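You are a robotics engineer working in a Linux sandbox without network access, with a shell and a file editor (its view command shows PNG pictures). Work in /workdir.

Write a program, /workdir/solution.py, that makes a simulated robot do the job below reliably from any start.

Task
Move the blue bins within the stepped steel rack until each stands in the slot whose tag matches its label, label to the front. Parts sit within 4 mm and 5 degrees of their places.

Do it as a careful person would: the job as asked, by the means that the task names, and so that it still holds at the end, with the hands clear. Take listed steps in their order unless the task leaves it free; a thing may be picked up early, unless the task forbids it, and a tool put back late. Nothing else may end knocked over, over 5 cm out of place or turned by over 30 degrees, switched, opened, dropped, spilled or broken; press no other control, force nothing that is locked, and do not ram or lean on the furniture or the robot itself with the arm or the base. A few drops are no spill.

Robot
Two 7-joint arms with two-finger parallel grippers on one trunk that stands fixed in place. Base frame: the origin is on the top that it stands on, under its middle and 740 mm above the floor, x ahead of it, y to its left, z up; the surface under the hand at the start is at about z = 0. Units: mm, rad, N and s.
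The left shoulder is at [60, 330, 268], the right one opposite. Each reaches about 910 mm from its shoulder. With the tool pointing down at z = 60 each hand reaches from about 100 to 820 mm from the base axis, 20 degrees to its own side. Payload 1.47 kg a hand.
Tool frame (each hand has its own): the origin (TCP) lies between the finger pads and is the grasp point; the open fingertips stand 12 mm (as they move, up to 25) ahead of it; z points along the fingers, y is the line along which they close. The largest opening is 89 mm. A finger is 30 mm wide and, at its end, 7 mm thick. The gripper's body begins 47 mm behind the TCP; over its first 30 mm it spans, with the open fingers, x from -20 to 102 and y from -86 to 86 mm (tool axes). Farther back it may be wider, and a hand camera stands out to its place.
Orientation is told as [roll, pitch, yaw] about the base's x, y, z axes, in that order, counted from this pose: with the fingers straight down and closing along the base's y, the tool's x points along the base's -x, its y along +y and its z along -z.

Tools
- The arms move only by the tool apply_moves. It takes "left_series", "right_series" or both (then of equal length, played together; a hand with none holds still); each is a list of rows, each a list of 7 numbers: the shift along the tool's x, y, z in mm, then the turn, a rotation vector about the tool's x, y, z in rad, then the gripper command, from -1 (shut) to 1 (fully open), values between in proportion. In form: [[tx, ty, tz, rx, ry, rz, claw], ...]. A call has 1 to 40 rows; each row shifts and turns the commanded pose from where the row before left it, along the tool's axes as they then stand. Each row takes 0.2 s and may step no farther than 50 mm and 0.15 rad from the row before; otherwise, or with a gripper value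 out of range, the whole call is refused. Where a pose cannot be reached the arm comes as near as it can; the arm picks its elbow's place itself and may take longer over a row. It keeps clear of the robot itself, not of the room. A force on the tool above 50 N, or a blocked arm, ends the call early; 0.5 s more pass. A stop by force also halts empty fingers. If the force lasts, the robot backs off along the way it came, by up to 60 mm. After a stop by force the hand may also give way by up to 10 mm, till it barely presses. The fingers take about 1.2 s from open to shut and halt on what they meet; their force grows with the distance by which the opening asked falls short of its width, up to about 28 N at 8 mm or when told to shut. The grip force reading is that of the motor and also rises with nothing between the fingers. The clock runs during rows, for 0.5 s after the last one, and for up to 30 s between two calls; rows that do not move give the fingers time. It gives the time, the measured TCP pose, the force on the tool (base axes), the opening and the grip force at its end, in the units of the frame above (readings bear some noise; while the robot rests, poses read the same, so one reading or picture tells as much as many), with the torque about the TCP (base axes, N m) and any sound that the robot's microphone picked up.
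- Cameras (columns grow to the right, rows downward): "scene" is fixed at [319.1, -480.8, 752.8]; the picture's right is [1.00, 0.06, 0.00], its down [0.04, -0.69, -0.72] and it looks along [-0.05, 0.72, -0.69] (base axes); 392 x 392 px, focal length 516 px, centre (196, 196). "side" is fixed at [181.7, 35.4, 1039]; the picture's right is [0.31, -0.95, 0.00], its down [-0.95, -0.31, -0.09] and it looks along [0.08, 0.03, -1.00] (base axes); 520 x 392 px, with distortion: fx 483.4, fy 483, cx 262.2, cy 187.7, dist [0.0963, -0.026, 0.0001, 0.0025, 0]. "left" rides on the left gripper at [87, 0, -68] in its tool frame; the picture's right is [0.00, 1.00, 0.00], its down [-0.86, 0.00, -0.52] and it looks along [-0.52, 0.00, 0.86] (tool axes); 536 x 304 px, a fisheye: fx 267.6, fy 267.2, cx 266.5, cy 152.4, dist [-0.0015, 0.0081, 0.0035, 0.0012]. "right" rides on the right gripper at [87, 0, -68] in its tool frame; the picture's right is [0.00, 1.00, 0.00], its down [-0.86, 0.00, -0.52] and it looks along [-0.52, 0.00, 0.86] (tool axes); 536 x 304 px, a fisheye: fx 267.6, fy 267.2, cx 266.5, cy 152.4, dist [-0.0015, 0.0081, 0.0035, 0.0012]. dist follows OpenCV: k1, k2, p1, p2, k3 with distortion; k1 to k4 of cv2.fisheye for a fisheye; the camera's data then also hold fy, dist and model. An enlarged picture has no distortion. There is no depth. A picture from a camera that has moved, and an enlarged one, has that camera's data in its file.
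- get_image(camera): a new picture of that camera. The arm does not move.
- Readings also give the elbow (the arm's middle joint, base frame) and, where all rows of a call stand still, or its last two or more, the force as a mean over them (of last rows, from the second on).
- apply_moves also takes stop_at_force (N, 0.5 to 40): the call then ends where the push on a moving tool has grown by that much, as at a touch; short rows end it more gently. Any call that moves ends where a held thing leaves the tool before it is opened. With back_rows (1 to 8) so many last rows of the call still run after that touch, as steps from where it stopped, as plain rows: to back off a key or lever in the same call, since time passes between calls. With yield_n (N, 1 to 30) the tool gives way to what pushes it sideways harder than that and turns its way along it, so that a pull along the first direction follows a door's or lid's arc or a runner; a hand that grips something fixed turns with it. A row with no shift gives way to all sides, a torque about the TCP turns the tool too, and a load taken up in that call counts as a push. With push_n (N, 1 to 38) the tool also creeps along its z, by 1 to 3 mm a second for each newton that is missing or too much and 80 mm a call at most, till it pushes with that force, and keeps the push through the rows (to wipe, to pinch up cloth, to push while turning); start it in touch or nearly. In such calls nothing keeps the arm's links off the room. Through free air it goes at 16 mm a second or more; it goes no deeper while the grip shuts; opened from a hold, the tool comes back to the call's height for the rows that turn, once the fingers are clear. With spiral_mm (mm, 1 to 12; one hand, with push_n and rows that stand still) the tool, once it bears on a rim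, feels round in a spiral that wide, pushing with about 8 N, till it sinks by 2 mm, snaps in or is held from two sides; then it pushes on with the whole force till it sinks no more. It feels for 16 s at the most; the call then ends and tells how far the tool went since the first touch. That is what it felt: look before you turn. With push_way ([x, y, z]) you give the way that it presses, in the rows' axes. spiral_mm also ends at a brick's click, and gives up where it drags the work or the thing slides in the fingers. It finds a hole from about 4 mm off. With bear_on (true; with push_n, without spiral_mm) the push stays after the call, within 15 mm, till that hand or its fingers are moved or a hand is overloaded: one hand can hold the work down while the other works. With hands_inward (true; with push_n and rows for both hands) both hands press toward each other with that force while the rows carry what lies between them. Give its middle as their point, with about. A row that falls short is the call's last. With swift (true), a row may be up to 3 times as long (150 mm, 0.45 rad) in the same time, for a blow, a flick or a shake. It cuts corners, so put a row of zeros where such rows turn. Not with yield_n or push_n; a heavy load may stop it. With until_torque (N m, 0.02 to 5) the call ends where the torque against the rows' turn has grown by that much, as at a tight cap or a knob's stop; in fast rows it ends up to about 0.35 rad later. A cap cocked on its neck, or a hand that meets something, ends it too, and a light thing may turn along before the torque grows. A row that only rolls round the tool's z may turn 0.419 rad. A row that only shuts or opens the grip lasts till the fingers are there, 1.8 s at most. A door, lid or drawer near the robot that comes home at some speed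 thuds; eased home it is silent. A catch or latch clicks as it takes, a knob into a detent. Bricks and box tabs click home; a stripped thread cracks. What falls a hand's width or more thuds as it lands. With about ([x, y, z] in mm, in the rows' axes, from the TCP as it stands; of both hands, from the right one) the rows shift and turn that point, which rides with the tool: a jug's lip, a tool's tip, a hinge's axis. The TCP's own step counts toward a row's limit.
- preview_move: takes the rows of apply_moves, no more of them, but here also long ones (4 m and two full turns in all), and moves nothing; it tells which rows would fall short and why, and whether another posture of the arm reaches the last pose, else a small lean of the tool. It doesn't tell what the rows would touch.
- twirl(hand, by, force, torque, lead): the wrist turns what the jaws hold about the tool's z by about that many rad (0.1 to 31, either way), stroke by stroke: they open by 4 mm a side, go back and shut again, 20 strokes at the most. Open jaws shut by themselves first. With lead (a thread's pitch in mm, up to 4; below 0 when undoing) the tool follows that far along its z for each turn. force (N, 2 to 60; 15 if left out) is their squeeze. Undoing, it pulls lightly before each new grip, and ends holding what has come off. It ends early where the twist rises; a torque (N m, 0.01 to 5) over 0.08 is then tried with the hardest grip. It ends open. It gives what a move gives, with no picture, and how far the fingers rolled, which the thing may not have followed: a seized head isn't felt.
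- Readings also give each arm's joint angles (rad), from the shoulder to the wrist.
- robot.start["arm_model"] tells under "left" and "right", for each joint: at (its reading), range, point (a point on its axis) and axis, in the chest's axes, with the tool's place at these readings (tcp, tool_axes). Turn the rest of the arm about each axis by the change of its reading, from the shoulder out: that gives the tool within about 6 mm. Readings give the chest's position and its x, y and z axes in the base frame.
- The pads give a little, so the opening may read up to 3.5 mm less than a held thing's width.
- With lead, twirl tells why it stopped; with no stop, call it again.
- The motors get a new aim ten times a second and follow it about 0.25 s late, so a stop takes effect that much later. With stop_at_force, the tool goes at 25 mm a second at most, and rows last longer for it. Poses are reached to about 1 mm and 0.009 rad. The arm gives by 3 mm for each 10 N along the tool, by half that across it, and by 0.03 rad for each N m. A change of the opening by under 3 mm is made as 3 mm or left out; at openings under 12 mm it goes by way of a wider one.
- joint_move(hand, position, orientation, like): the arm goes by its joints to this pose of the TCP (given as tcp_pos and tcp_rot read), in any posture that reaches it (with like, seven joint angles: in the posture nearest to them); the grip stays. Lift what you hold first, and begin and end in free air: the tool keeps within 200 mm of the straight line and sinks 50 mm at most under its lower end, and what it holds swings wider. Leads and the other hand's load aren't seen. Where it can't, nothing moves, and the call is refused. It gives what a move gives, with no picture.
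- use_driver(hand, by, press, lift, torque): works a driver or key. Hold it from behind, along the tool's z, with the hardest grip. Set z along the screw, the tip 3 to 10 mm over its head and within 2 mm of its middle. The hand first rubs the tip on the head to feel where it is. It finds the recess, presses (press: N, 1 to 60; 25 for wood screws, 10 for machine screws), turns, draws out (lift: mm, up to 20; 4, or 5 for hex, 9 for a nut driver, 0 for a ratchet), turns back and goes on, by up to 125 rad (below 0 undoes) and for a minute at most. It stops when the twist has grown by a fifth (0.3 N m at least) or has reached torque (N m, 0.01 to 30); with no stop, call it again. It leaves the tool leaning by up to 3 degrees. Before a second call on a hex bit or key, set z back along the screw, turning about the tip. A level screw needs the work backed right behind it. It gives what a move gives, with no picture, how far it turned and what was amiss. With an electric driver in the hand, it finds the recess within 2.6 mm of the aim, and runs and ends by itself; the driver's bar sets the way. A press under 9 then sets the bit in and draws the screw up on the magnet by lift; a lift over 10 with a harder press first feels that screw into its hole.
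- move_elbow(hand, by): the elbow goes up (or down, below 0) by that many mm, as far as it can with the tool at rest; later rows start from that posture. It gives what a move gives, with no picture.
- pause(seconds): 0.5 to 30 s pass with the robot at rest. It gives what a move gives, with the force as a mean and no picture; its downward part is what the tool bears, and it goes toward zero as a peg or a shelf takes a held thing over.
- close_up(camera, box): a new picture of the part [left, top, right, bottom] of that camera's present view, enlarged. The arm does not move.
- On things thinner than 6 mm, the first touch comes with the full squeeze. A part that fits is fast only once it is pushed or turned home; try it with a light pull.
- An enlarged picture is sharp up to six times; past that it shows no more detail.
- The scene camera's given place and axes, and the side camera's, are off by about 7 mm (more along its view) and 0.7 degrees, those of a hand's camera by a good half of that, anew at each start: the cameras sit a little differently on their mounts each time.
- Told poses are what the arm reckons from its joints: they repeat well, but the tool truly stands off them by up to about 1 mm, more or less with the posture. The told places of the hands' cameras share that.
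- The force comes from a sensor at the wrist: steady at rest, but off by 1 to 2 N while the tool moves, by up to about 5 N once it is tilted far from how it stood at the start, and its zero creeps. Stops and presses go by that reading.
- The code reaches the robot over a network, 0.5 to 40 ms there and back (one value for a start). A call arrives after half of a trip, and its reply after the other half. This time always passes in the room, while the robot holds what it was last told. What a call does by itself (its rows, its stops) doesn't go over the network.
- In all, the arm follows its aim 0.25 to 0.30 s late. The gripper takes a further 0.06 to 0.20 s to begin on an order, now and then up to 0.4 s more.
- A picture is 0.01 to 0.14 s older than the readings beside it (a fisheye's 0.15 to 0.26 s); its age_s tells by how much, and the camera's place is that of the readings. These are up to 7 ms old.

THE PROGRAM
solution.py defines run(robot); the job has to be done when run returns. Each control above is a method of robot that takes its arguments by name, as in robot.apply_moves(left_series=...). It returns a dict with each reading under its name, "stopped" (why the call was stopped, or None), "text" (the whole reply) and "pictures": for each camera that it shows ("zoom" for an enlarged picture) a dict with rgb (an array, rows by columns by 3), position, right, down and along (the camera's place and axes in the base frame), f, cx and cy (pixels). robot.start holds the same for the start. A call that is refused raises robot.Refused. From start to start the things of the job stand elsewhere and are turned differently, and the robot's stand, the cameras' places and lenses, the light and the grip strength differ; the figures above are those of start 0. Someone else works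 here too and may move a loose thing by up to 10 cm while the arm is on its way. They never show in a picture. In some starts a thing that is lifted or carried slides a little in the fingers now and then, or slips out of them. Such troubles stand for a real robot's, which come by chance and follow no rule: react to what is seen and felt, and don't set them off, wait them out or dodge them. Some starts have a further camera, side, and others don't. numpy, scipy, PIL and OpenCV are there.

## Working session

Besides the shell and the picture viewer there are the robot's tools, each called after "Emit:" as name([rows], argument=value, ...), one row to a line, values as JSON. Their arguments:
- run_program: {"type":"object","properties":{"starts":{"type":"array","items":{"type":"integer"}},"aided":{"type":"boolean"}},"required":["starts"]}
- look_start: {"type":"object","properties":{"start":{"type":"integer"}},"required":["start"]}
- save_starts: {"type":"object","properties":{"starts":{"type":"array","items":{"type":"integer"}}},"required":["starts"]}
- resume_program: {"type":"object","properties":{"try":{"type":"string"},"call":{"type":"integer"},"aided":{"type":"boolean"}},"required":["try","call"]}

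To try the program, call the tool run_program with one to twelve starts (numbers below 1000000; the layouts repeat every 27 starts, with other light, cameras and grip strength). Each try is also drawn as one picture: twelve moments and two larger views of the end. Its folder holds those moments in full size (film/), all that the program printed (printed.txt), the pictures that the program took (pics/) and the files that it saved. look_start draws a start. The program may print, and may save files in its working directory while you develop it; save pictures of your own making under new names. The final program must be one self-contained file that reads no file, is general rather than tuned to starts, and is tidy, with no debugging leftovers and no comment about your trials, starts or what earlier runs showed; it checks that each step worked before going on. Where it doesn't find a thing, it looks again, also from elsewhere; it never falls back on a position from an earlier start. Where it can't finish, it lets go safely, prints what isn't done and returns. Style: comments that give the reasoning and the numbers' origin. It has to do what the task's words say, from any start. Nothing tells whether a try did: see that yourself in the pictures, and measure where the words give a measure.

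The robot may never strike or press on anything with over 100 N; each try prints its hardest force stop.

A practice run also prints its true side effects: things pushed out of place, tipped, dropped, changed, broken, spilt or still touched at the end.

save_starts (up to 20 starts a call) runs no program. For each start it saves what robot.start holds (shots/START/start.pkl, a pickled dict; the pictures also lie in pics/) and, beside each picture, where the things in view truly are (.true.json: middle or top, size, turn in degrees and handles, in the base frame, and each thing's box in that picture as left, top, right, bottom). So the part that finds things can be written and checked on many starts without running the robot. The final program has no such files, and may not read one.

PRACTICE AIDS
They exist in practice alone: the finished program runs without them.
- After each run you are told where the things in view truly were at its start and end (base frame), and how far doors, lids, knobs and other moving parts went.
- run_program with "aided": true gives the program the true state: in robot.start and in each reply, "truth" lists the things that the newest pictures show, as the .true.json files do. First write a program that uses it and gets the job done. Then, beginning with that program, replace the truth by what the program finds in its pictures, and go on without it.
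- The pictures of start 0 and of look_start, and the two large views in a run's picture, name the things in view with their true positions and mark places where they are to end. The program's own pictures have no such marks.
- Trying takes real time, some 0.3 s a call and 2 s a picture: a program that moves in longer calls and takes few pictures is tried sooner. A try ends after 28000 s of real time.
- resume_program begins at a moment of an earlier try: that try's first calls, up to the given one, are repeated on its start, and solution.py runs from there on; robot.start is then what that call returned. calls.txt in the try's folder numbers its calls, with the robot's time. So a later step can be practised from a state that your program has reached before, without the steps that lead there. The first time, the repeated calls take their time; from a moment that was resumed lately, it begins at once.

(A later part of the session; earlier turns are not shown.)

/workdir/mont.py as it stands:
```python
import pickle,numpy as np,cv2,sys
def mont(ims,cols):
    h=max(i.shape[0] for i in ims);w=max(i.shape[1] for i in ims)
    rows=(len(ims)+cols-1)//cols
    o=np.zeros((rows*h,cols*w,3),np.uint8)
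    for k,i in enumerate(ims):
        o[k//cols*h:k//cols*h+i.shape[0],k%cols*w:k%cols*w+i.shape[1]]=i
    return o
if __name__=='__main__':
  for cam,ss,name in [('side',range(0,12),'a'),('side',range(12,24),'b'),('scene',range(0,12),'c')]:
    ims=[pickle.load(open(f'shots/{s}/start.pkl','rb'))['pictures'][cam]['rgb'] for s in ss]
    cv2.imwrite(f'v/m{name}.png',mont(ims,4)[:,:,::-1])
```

View /workdir/v/a.png

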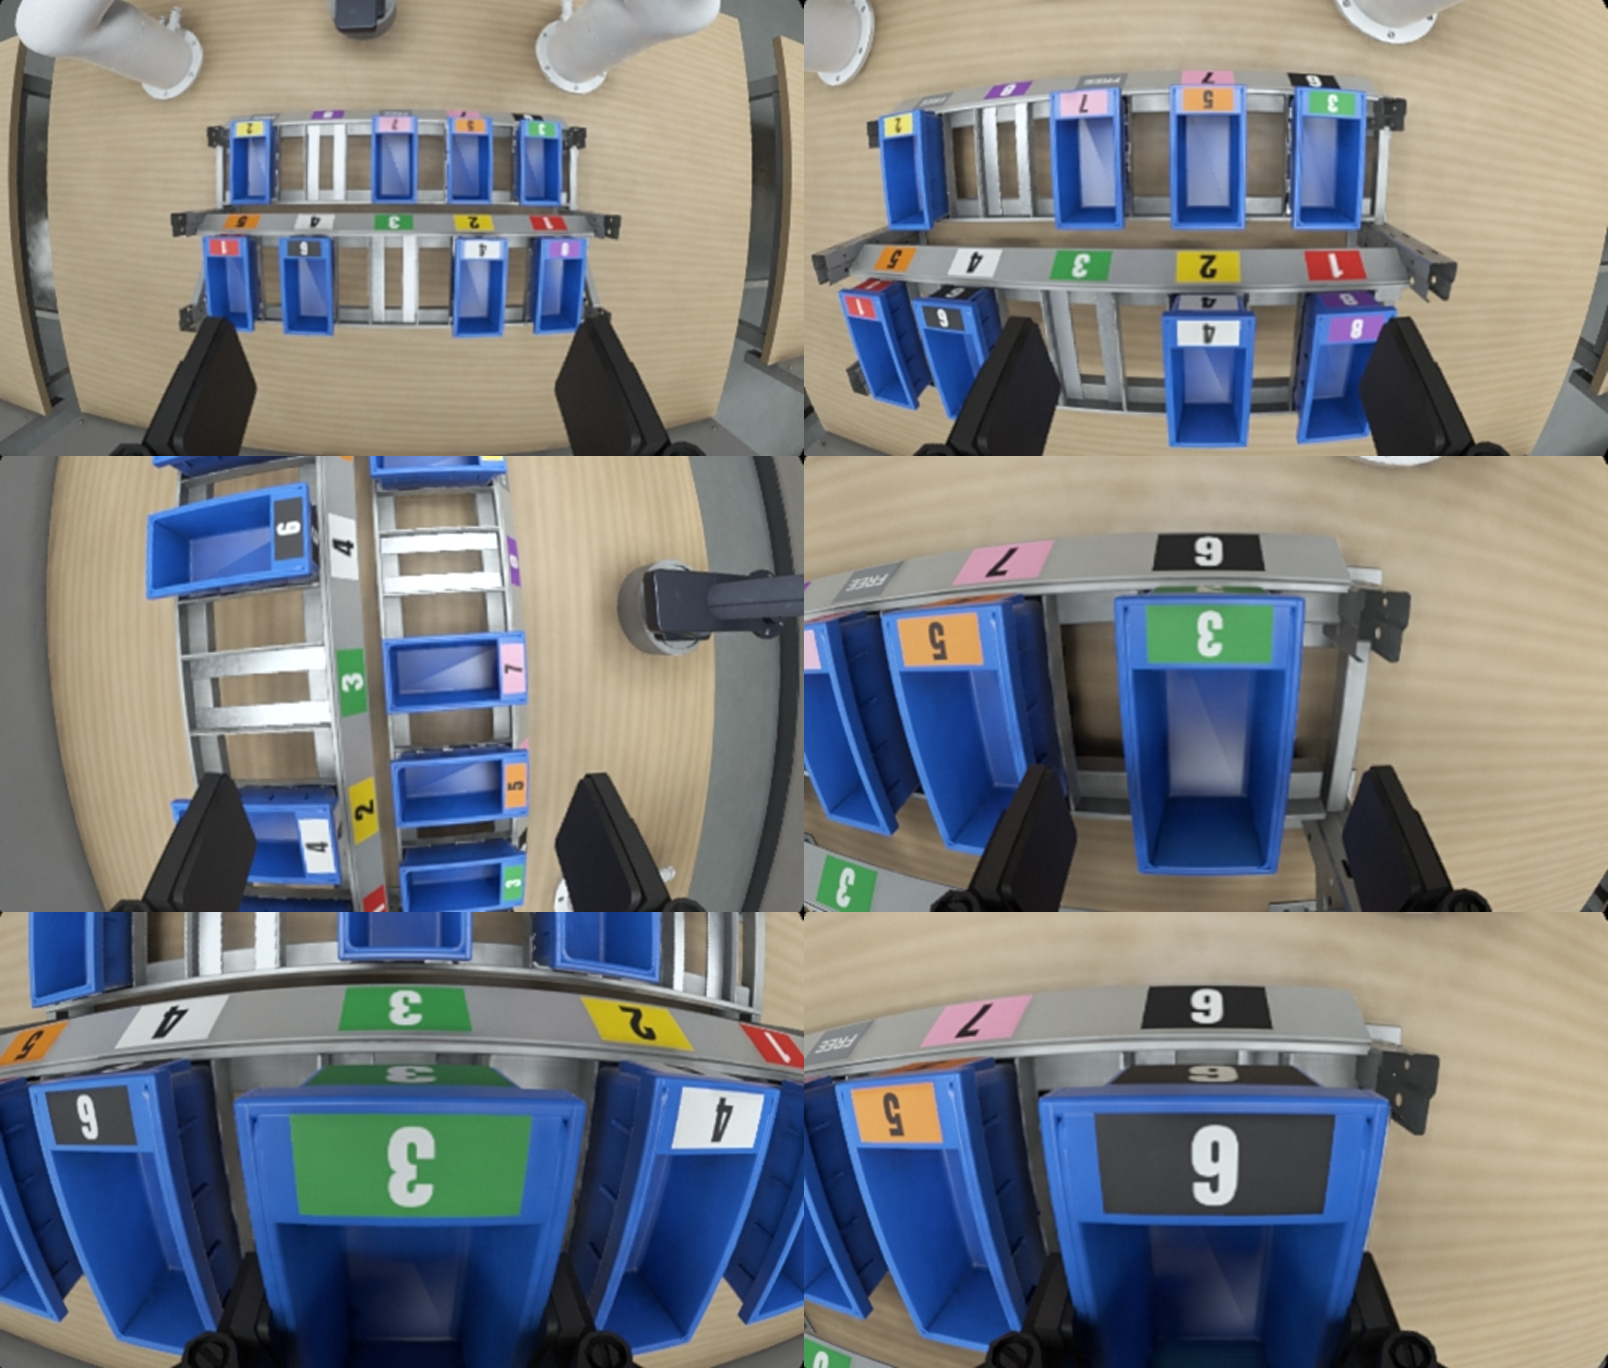

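```bash
cd /workdir; cat > geomfit.py <<'E'
import numpy as np,pickle,cv2,sys
from scipy.spatial.transform import Rotation as Rot
from scipy.optimize import least_squares
np.set_printoptions(precision=2,suppress=True,linewidth=200)
def T6(v):
    T=np.eye(4);T[:3,:3]=Rot.from_rotvec(v[3:]).as_matrix();T[:3,3]=v[:3];return T
def tr(T,p): return p@T[:3,:3].T+T[:3,3]
inv=np.linalg.inv
unit=lambda v:v/np.linalg.norm(v,axis=-1,keepdims=True)
class Pic:
    def __init__(s,d):
        s.d=d;s.rgb=cv2.GaussianBlur(d['rgb'].astype(np.float32),(0,0),.6);T=np.eye(4)
        T[:3,:3]=Rot.from_matrix(np.array([d['right'],d['down'],d['along']]).T).as_matrix();T[:3,3]=d['position'];s.told=T;s.pose=T
        r,g,b=s.rgb.transpose(2,0,1);o=np.maximum(r,.75*g);s.blue=(b-o)/(b+o+20)
    def proj(s,P):
        c=tr(inv(s.pose),P);r=np.hypot(c[...,0],c[...,1])+1e-9;a=np.arctan2(r,c[...,2]);k=s.d['dist']
        a=a*(1+k[0]*a**2+k[1]*a**4+k[2]*a**6+k[3]*a**8)/r
        return np.stack([s.d['f']*a*c[...,0]+s.d['cx']-.5,s.d['fy']*a*c[...,1]+s.d['cy']-.5],-1)
    def at(s,im,P):
        uv=s.proj(P).astype(np.float32);u=uv.reshape(-1,1,2)
        return cv2.remap(im,u,None,cv2.INTER_LINEAR,borderValue=(np.nan,)*4).reshape(P.shape[:-1]+im.shape[2:])
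# g: label x0,x1,halfw,z ; tag xtop,ztop,xbot,zbot,halfw ; rim hx,hy,band ; front label x, ztop,zbot,halfw
G0=np.array([-53.7,-35.6,19.3,0, -61.8,-45,-76.7,-63,23, 56,29,7, -52,-12,-34,19.3])
def quad(c,n=8):
    s=np.linspace(.12,.88,n)[:,None];P=[];Tn=[]
    for i in range(4):
        a,b=np.array(c[i],float),np.array(c[(i+1)%4],float);P.append(a+(b-a)*s);Tn.append(np.tile(unit(b-a),(n,1)))
    return np.vstack(P),np.vstack(Tn)
def corners(g,k):
    if k=='label': return [[g[0],-g[2],g[3]],[g[1],-g[2],g[3]],[g[1],g[2],g[3]],[g[0],g[2],g[3]]]
    if k=='tag': return [[g[6],-g[8],g[7]],[g[4],-g[8],g[5]],[g[4],g[8],g[5]],[g[6],g[8],g[7]]]
    if k=='front': return [[g[12],-g[15],g[14]],[g[12],-g[15],g[13]],[g[12],g[15],g[13]],[g[12],g[15],g[14]]]
    z=0 if k=='rim' else -g[11]
    return [[-g[9],-g[10],z],[g[9],-g[10],z],[g[9],g[10],z],[-g[9],g[10],z]]
def hit(o,P,bins):
    d=P-o;best=np.full(len(P),np.inf)
    for b in bins:
        for lo,hi in (([-56,-29,-7],[56,29,0]),([-52,-25,-50],[52,25,-7])):
            a=(b+lo-o)/d;c=(b+hi-o)/d;t0=np.minimum(a,c).max(1);t1=np.maximum(a,c).min(1)
            best=np.where(t1>t0,np.minimum(best,t0),best)
    return best
def measure(p,g,k,org,bins,reach):
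    c=np.array(corners(g,k))+org;P,Tn=quad(c);o=p.pose[:3,3];ray=P-o;dist=np.linalg.norm(ray,axis=1);px=dist/268
    n=unit(np.cross(Tn,ray));n*=np.sign((n*(P-c.mean(0))).sum(1))[:,None]
    ok=hit(o,P,bins)>1-3/dist
    s=np.arange(-reach-1.5,reach+1.51,.5);Q=P[:,None]+n[:,None]*(px[:,None]*s)[...,None]
    if k in('rim','band'):
        ok&=np.isinf(hit(o,P+n*.3,bins))&np.isinf(hit(o,P+n*px[:,None]*3,bins));m=p.at(p.blue,Q)/.44
    else:
        ok&=(hit(o,P+n*px[:,None]*2,bins)>1-15/dist)
        u=c[3]-c[0];v=c[1]-c[0];mid=c.mean(0)
        if np.dot(unit(np.cross(v,u)),unit(o-mid))<.12: return None
        I=p.at(p.rgb,np.array([mid+a*u+b*v for a in(-.35,-.27,.27,.35) for b in(-.2,0,.2)]));O=p.at(p.rgb,np.array([mid+a*u+b*v for a in(-.6,.6) for b in(-.2,0,.2)]))
        if np.isnan(I).any() or np.isnan(O).any(): return None
        ci=np.median(I,0);con=np.linalg.norm(np.median(O,0)-ci)
        if con<25: return None
        m=1-np.linalg.norm(p.at(p.rgb,Q)-ci,axis=-1)/con
    cr=(m[:,3:-4]>.5)&(m[:,4:-3]<=.5)&(m[:,:-7]>.65)&(m[:,7:]<.4)
    cost=np.where(cr,abs(s[3:-4]+.25),1e9);j=cost.argmin(1)+3;ok&=cr.any(1);i=np.arange(len(P))
    off=s[j]+.5*(m[i,j]-.5)/(m[i,j]-m[i,j+1]+1e-9)
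    q=P+n*(px*off)[:,None];N=unit(np.cross(Tn,q-o))@p.pose[:3,:3]
    return (k,org,np.nonzero(ok)[0],N[ok]/px[ok,None],q[ok]) if ok.any() else None
def resid(pose,M,g):
    I=inv(pose);Pk={k:quad(corners(g,k))[0] for k in set(m[0] for m in M)}
    return np.concatenate([(tr(I,Pk[k][i]+org)*N).sum(1) for k,org,i,N,_ in M])
if __name__=='__main__':
    g=G0.copy();V=[]
    for st in (1,2,3,5,6,9,11):
        D=pickle.load(open(f'runs/006_start{st}/D.pkl','rb'))
        bins=np.array([t['centre'] for t in D[0]['truth']])+[0,0,25];x0=bins[:,0].min();y0=(bins[:,1].max()+bins[:,1].min())/2
        slots=np.array([[x0+146*r,y0+192-96*k,85+83*r] for r in(0,1) for k in range(5)])
        for d in D[1:6]: V.append([Pic(d['pic']),bins,slots,None,st])
    for it,reach in enumerate([12,8,5,3,2,2]):
        for v in V:
            p,bins,slots=v[:3]
            M=[measure(p,g,k,b,bins,reach) for b in bins for k in (('rim','band','label','front') if it>1 else('rim','band'))]+([measure(p,g,'tag',b,bins,reach) for b in slots] if it>1 else [])
            M=v[3]=[m for m in M if m]
            r=least_squares(lambda x:np.r_[resid(p.pose@T6(x),M,g),x/[5,5,5,.01,.01,.01]],np.zeros(6),loss='soft_l1',f_scale=.5,x_scale=[1,1,1,.01,.01,.01]);p.pose=p.pose@T6(r.x)
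        if it<2: continue
        for _ in range(4):
            H=np.eye(len(g))*.1;b=np.zeros(len(g));keep=[]
            for v in V:
                p,M=v[0],v[3];r0=resid(p.pose,M,g);w=1/np.sqrt(1+(r0/.5)**2)
                A=np.array([(resid(p.pose@T6(e*1e-4),M,g)-r0)/1e-4 for e in np.eye(6)]).T*w[:,None]
                B=np.array([(resid(p.pose,M,g+e*1e-3)-r0)/1e-3 for e in np.eye(len(g))]).T*w[:,None]
                Ap=np.linalg.pinv(A);Bq=B-A@(Ap@B);H+=Bq.T@Bq;b+=Bq.T@(r0*w);keep.append((Ap@B,Ap@(r0*w)))
            dg=-np.linalg.solve(H,b);g=g+dg
            for v,(X,y) in zip(V,keep): v[0].pose=v[0].pose@T6(-y-X@dg)
        print(reach,g)
    for v in V:
        E=inv(v[0].told)@v[0].pose;r=resid(v[0].pose,v[3],g)
        print(v[4],E[:3,3],np.degrees(Rot.from_matrix(E[:3,:3]).as_rotvec()),len(r),round(np.median(abs(r)),2))
    from mont import mont
    ims=[]
    for v in (V[0],V[4],V[12],V[14]):
        im=cv2.resize(v[0].d['rgb'][:,:,::-1],None,fx=1.5,fy=1.5)
        for m in v[3]:
            for u in v[0].proj(m[4]): cv2.circle(im,tuple(((u+.5)*1.5).astype(int)),1,(0,255,255),-1)
        ims.append(im)
    cv2.imwrite('v/a.png',mont(ims,2))
E
time python3 geomfit.py 2>&1 | grep -v Warn
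```

```text
5 [-53.52 -35.57  18.91   1.38 -61.18 -43.99 -77.07 -66.81  22.87  55.56  28.71   5.23 -55.99 -12.16 -31.38  18.8 ]
3 [-53.4  -35.42  18.94   1.27 -61.05 -44.07 -76.92 -67.01  22.86  55.32  28.67   5.23 -55.68  -9.91 -32.81  18.67]
2 [-53.38 -35.38  18.94   1.25 -61.02 -44.11 -76.89 -67.04  22.86  55.29  28.51   5.23 -55.69  -9.74 -32.75  18.71]
2 [-53.38 -35.38  18.94  -0.73 -61.02 -46.08 -76.89 -69.01  22.87  55.3   25.87   5.23 -55.69 -11.71 -34.79  18.71]
1 [-3.78  1.87  0.74] [-0.21  0.25 -0.15] 499 0.22
1 [-4.    2.35  1.39] [-0.07  0.32 -0.13] 483 0.22
1 [-5.16  1.7   0.79] [ 0.03  0.22 -0.22] 269 0.22
1 [-2.67  2.18  1.13] [-0.11  0.16 -0.05] 475 0.21
1 [-4.6   1.29  0.54] [-0.15  0.56 -0.02] 156 0.13
2 [-0.39 -1.58 11.91] [ 0.16 -0.45 -0.09] 526 0.18
2 [-0.6  -1.14 12.26] [ 0.21 -0.25 -0.1 ] 503 0.17
2 [-1.58 -1.04 11.86] [ 0.25 -0.3  -0.13] 279 0.2
2 [ 0.31 -2.06 11.98] [ 0.12 -0.44 -0.08] 522 0.19
2 [-1.08 -1.98 11.55] [ 0.19 -0.22 -0.02] 152 0.09
3 [ 2.53  1.5  -5.67] [ 0.41  0.   -0.17] 474 0.19
3 [ 1.82  1.59 -5.49] [ 0.41  0.19 -0.16] 488 0.17
3 [ 0.31  2.37 -5.88] [ 0.5   0.4  -0.19] 282 0.17
3 [ 2.79  1.48 -5.43] [ 0.42  0.02 -0.14] 461 0.15
3 [ 0.66  0.68 -6.05] [ 0.41  0.14 -0.13] 158 0.09
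5 [-0.16 -4.27  4.56] [-0.35  0.17  0.04] 519 0.15
5 [-0.44 -3.21  4.64] [-0.27  0.32  0.09] 522 0.12
5 [-0.33 -2.67  4.6 ] [-0.31  0.28  0.08] 281 0.16
5 [ 0.96 -4.13  4.35] [-0.38  0.08  0.13] 513 0.17
5 [-1.33 -4.33  3.53] [-0.3   0.36  0.15] 156 0.08
6 [ 1.91  2.28 -3.43] [-0.19 -0.38 -0.35] 487 0.16
6 [ 0.63  2.5  -3.24] [-0.13 -0.21 -0.34] 501 0.13
6 [ 0.12  1.84 -4.77] [ 0.05 -0.35 -0.41] 281 0.15
6 [ 1.91  2.56 -4.15] [-0.19 -0.38 -0.31] 467 0.12
6 [ 0.81  2.12 -3.73] [-0.12 -0.09 -0.34] 160 0.07
9 [ 4.09 -0.87 -1.43] [0.32 0.28 0.3 ] 491 0.16
9 [ 3.66 -0.36 -1.36] [0.32 0.46 0.33] 511 0.18
9 [ 2.82 -0.33 -1.87] [0.25 0.36 0.27] 290 0.15
9 [ 4.26 -1.06 -1.91] [0.21 0.26 0.4 ] 476 0.14
9 [ 3.57 -1.18 -1.89] [0.37 0.53 0.37] 156 0.09
11 [-4.86  1.12  0.79] [ 0.1  -0.46  0.52] 509 0.21
11 [-5.73  0.62  0.52] [ 0.15 -0.23  0.54] 503 0.17
11 [-4.22  1.2   0.34] [ 0.48 -0.45  0.63] 282 0.19
11 [-4.48  0.73  0.55] [ 0.1  -0.46  0.53] 495 0.16
11 [-5.9   0.14  0.31] [ 0.15 -0.19  0.6 ] 158 0.09
real	0m22.803s
user	0m21.803s
sys	0m0.196s
```

View /workdir/v/a.png

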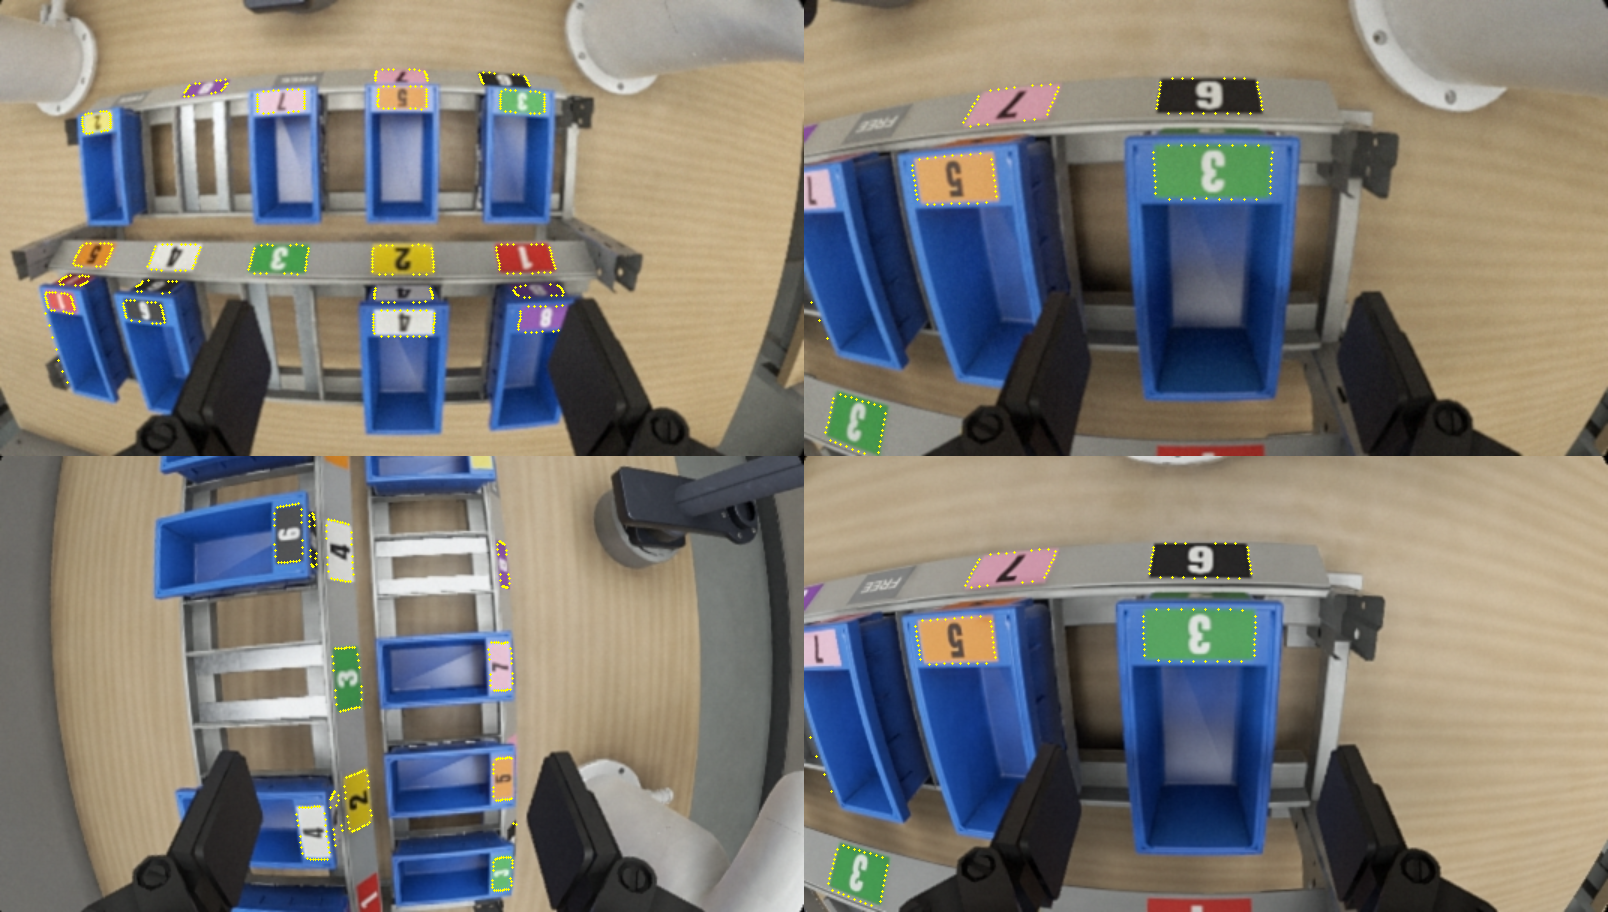

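```bash
cd /workdir; python3 - <<'E'
s=open('geomfit.py').read()
s=s.replace("H=np.eye(len(g))*.1;","H=np.eye(len(g))*.1;H[9,9]=H[10,10]=1e9;")
s=s.replace("G0=np.array([-53.7,-35.6,19.3,0, -61.8,-45,-76.7,-63,23, 56,29,7, -52,-12,-34,19.3])","G0=np.array([-53.7,-35.6,19.,0, -61.3,-45,-77,-68,23, 56,29,6, -55,-10,-34,19.]);BAND=[6]")
s=s.replace("(([-56,-29,-7],[56,29,0]),([-52,-25,-50],[52,25,-7]))","(([-56,-29,-BAND[0]],[56,29,0]),([-55,-25,-50],[55,25,-BAND[0]]))")
s=s.replace("        print(reach,g)","        print(reach,g);BAND[0]=g[11]")
s=s.replace("    for v in V:\n        E=","""    for k in('rim','band','label','tag','front'):
      for near in(0,1):
        r=np.concatenate([resid(v[0].pose,[m],g)*np.sign((m[3]@v[0].pose[:3,:3].T*(m[4]-m[1]-np.mean(corners(g,k),0))).sum(1)) for i,v in enumerate(V) if (i%5==4)==near for m in v[3] if m[0]==k]+[[0]])
        sd=np.concatenate([m[2]//8 for i,v in enumerate(V) if (i%5==4)==near for m in v[3] if m[0]==k]+[[0]])
        print(k,near,[(int((sd==j).sum()),float(np.round(np.median(r[sd==j]),2))) for j in range(4) if (sd==j).any()])
    for v in V[:15]:
        E=""")
open('geomfit.py','w').write(s)
E
python3 geomfit.py 2>&1 | grep -v Warn; python3 -c "
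from geomfit import *
from mont import mont
ims=[]
for st in (1,3,4,7,8,10,11,12):
    D=pickle.load(open(f'runs/006_start{st}/D.pkl','rb'))
    p=Pic(D[[1,14][st%2]]['pic']);ims+=[p.d['rgb'][:,:,::-1],cv2.applyColorMap(np.clip(p.blue/.5*255,0,255).astype(np.uint8),cv2.COLORMAP_JET)]
cv2.imwrite('v/b.png',cv2.resize(mont(ims,4),None,fx=.8,fy=.8,interpolation=cv2.INTER_AREA))
"
```

```text
5 [-53.27 -35.36  18.88   1.73 -60.98 -43.58 -76.81 -66.61  22.86  56.    29.     1.37 -55.59  -9.3  -31.75  18.65]
3 [-53.33 -35.36  18.92   1.78 -60.99 -43.57 -76.86 -66.52  22.86  56.    29.     1.44 -55.67  -9.12 -32.17  18.71]
2 [-53.34 -35.36  18.93   1.79 -61.   -43.57 -76.87 -66.5   22.86  56.    29.     1.6  -55.66  -9.14 -32.23  18.7 ]
2 [-53.35 -35.37  18.93   1.79 -61.01 -43.56 -76.88 -66.5   22.86  56.    29.     2.   -55.67  -9.14 -32.2   18.7 ]
rim 0 [(640, 0.23), (1424, 0.06), (826, 0.1), (46, 0.53)]
rim 1 [(94, -0.4), (135, -0.37), (56, 0.15), (14, -0.0)]
band 0 [(276, 0.23), (188, -0.13), (289, 0.24), (46, -0.06)]
band 1 [(17, -0.67), (13, 0.35)]
label 0 [(1453, 0.07), (1165, -0.01), (1461, 0.03), (1170, 0.02)]
label 1 [(113, 0.09), (112, 0.09), (112, -0.23), (112, -0.04)]
tag 0 [(1489, 0.0), (956, 0.02), (1474, 0.05), (1162, 0.05)]
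tag 1 [(169, -0.01), (144, -0.02), (165, -0.03), (156, -0.11)]
front 0 [(582, 0.07), (488, 0.04), (479, 0.01), (427, -0.01)]
front 1 [(1, 0.0)]
1 [-3.94  2.47 -1.9 ] [-0.22  0.28 -0.13] 647 0.23
1 [-4.06  2.68 -1.22] [-0.13  0.33 -0.13] 605 0.23
1 [-5.01  1.68 -2.02] [-0.02  0.18 -0.27] 404 0.24
1 [-2.8   2.68 -1.47] [-0.14  0.18 -0.05] 596 0.24
1 [-4.14  2.4  -1.41] [-0.01  0.41 -0.04] 206 0.18
2 [-0.29 -0.85  9.54] [ 0.18 -0.47 -0.09] 677 0.19
2 [-0.72 -0.47  9.88] [ 0.22 -0.23 -0.09] 625 0.18
2 [-1.94 -0.85  9.39] [ 0.26 -0.21 -0.16] 395 0.23
2 [ 0.32 -1.22  9.63] [ 0.16 -0.44 -0.08] 646 0.2
2 [-0.77 -0.82  9.62] [ 0.34 -0.35 -0.03] 194 0.14
3 [ 2.65  2.18 -8.15] [ 0.41 -0.01 -0.15] 614 0.19
3 [ 1.85  2.13 -8.03] [ 0.39  0.18 -0.16] 612 0.17
3 [ 0.32  2.45 -8.58] [ 0.48  0.4  -0.23] 418 0.19
3 [ 2.81  2.12 -7.92] [ 0.41  0.01 -0.13] 578 0.17
3 [ 1.09  1.83 -7.92] [ 0.55 -0.02 -0.14] 199 0.17
```

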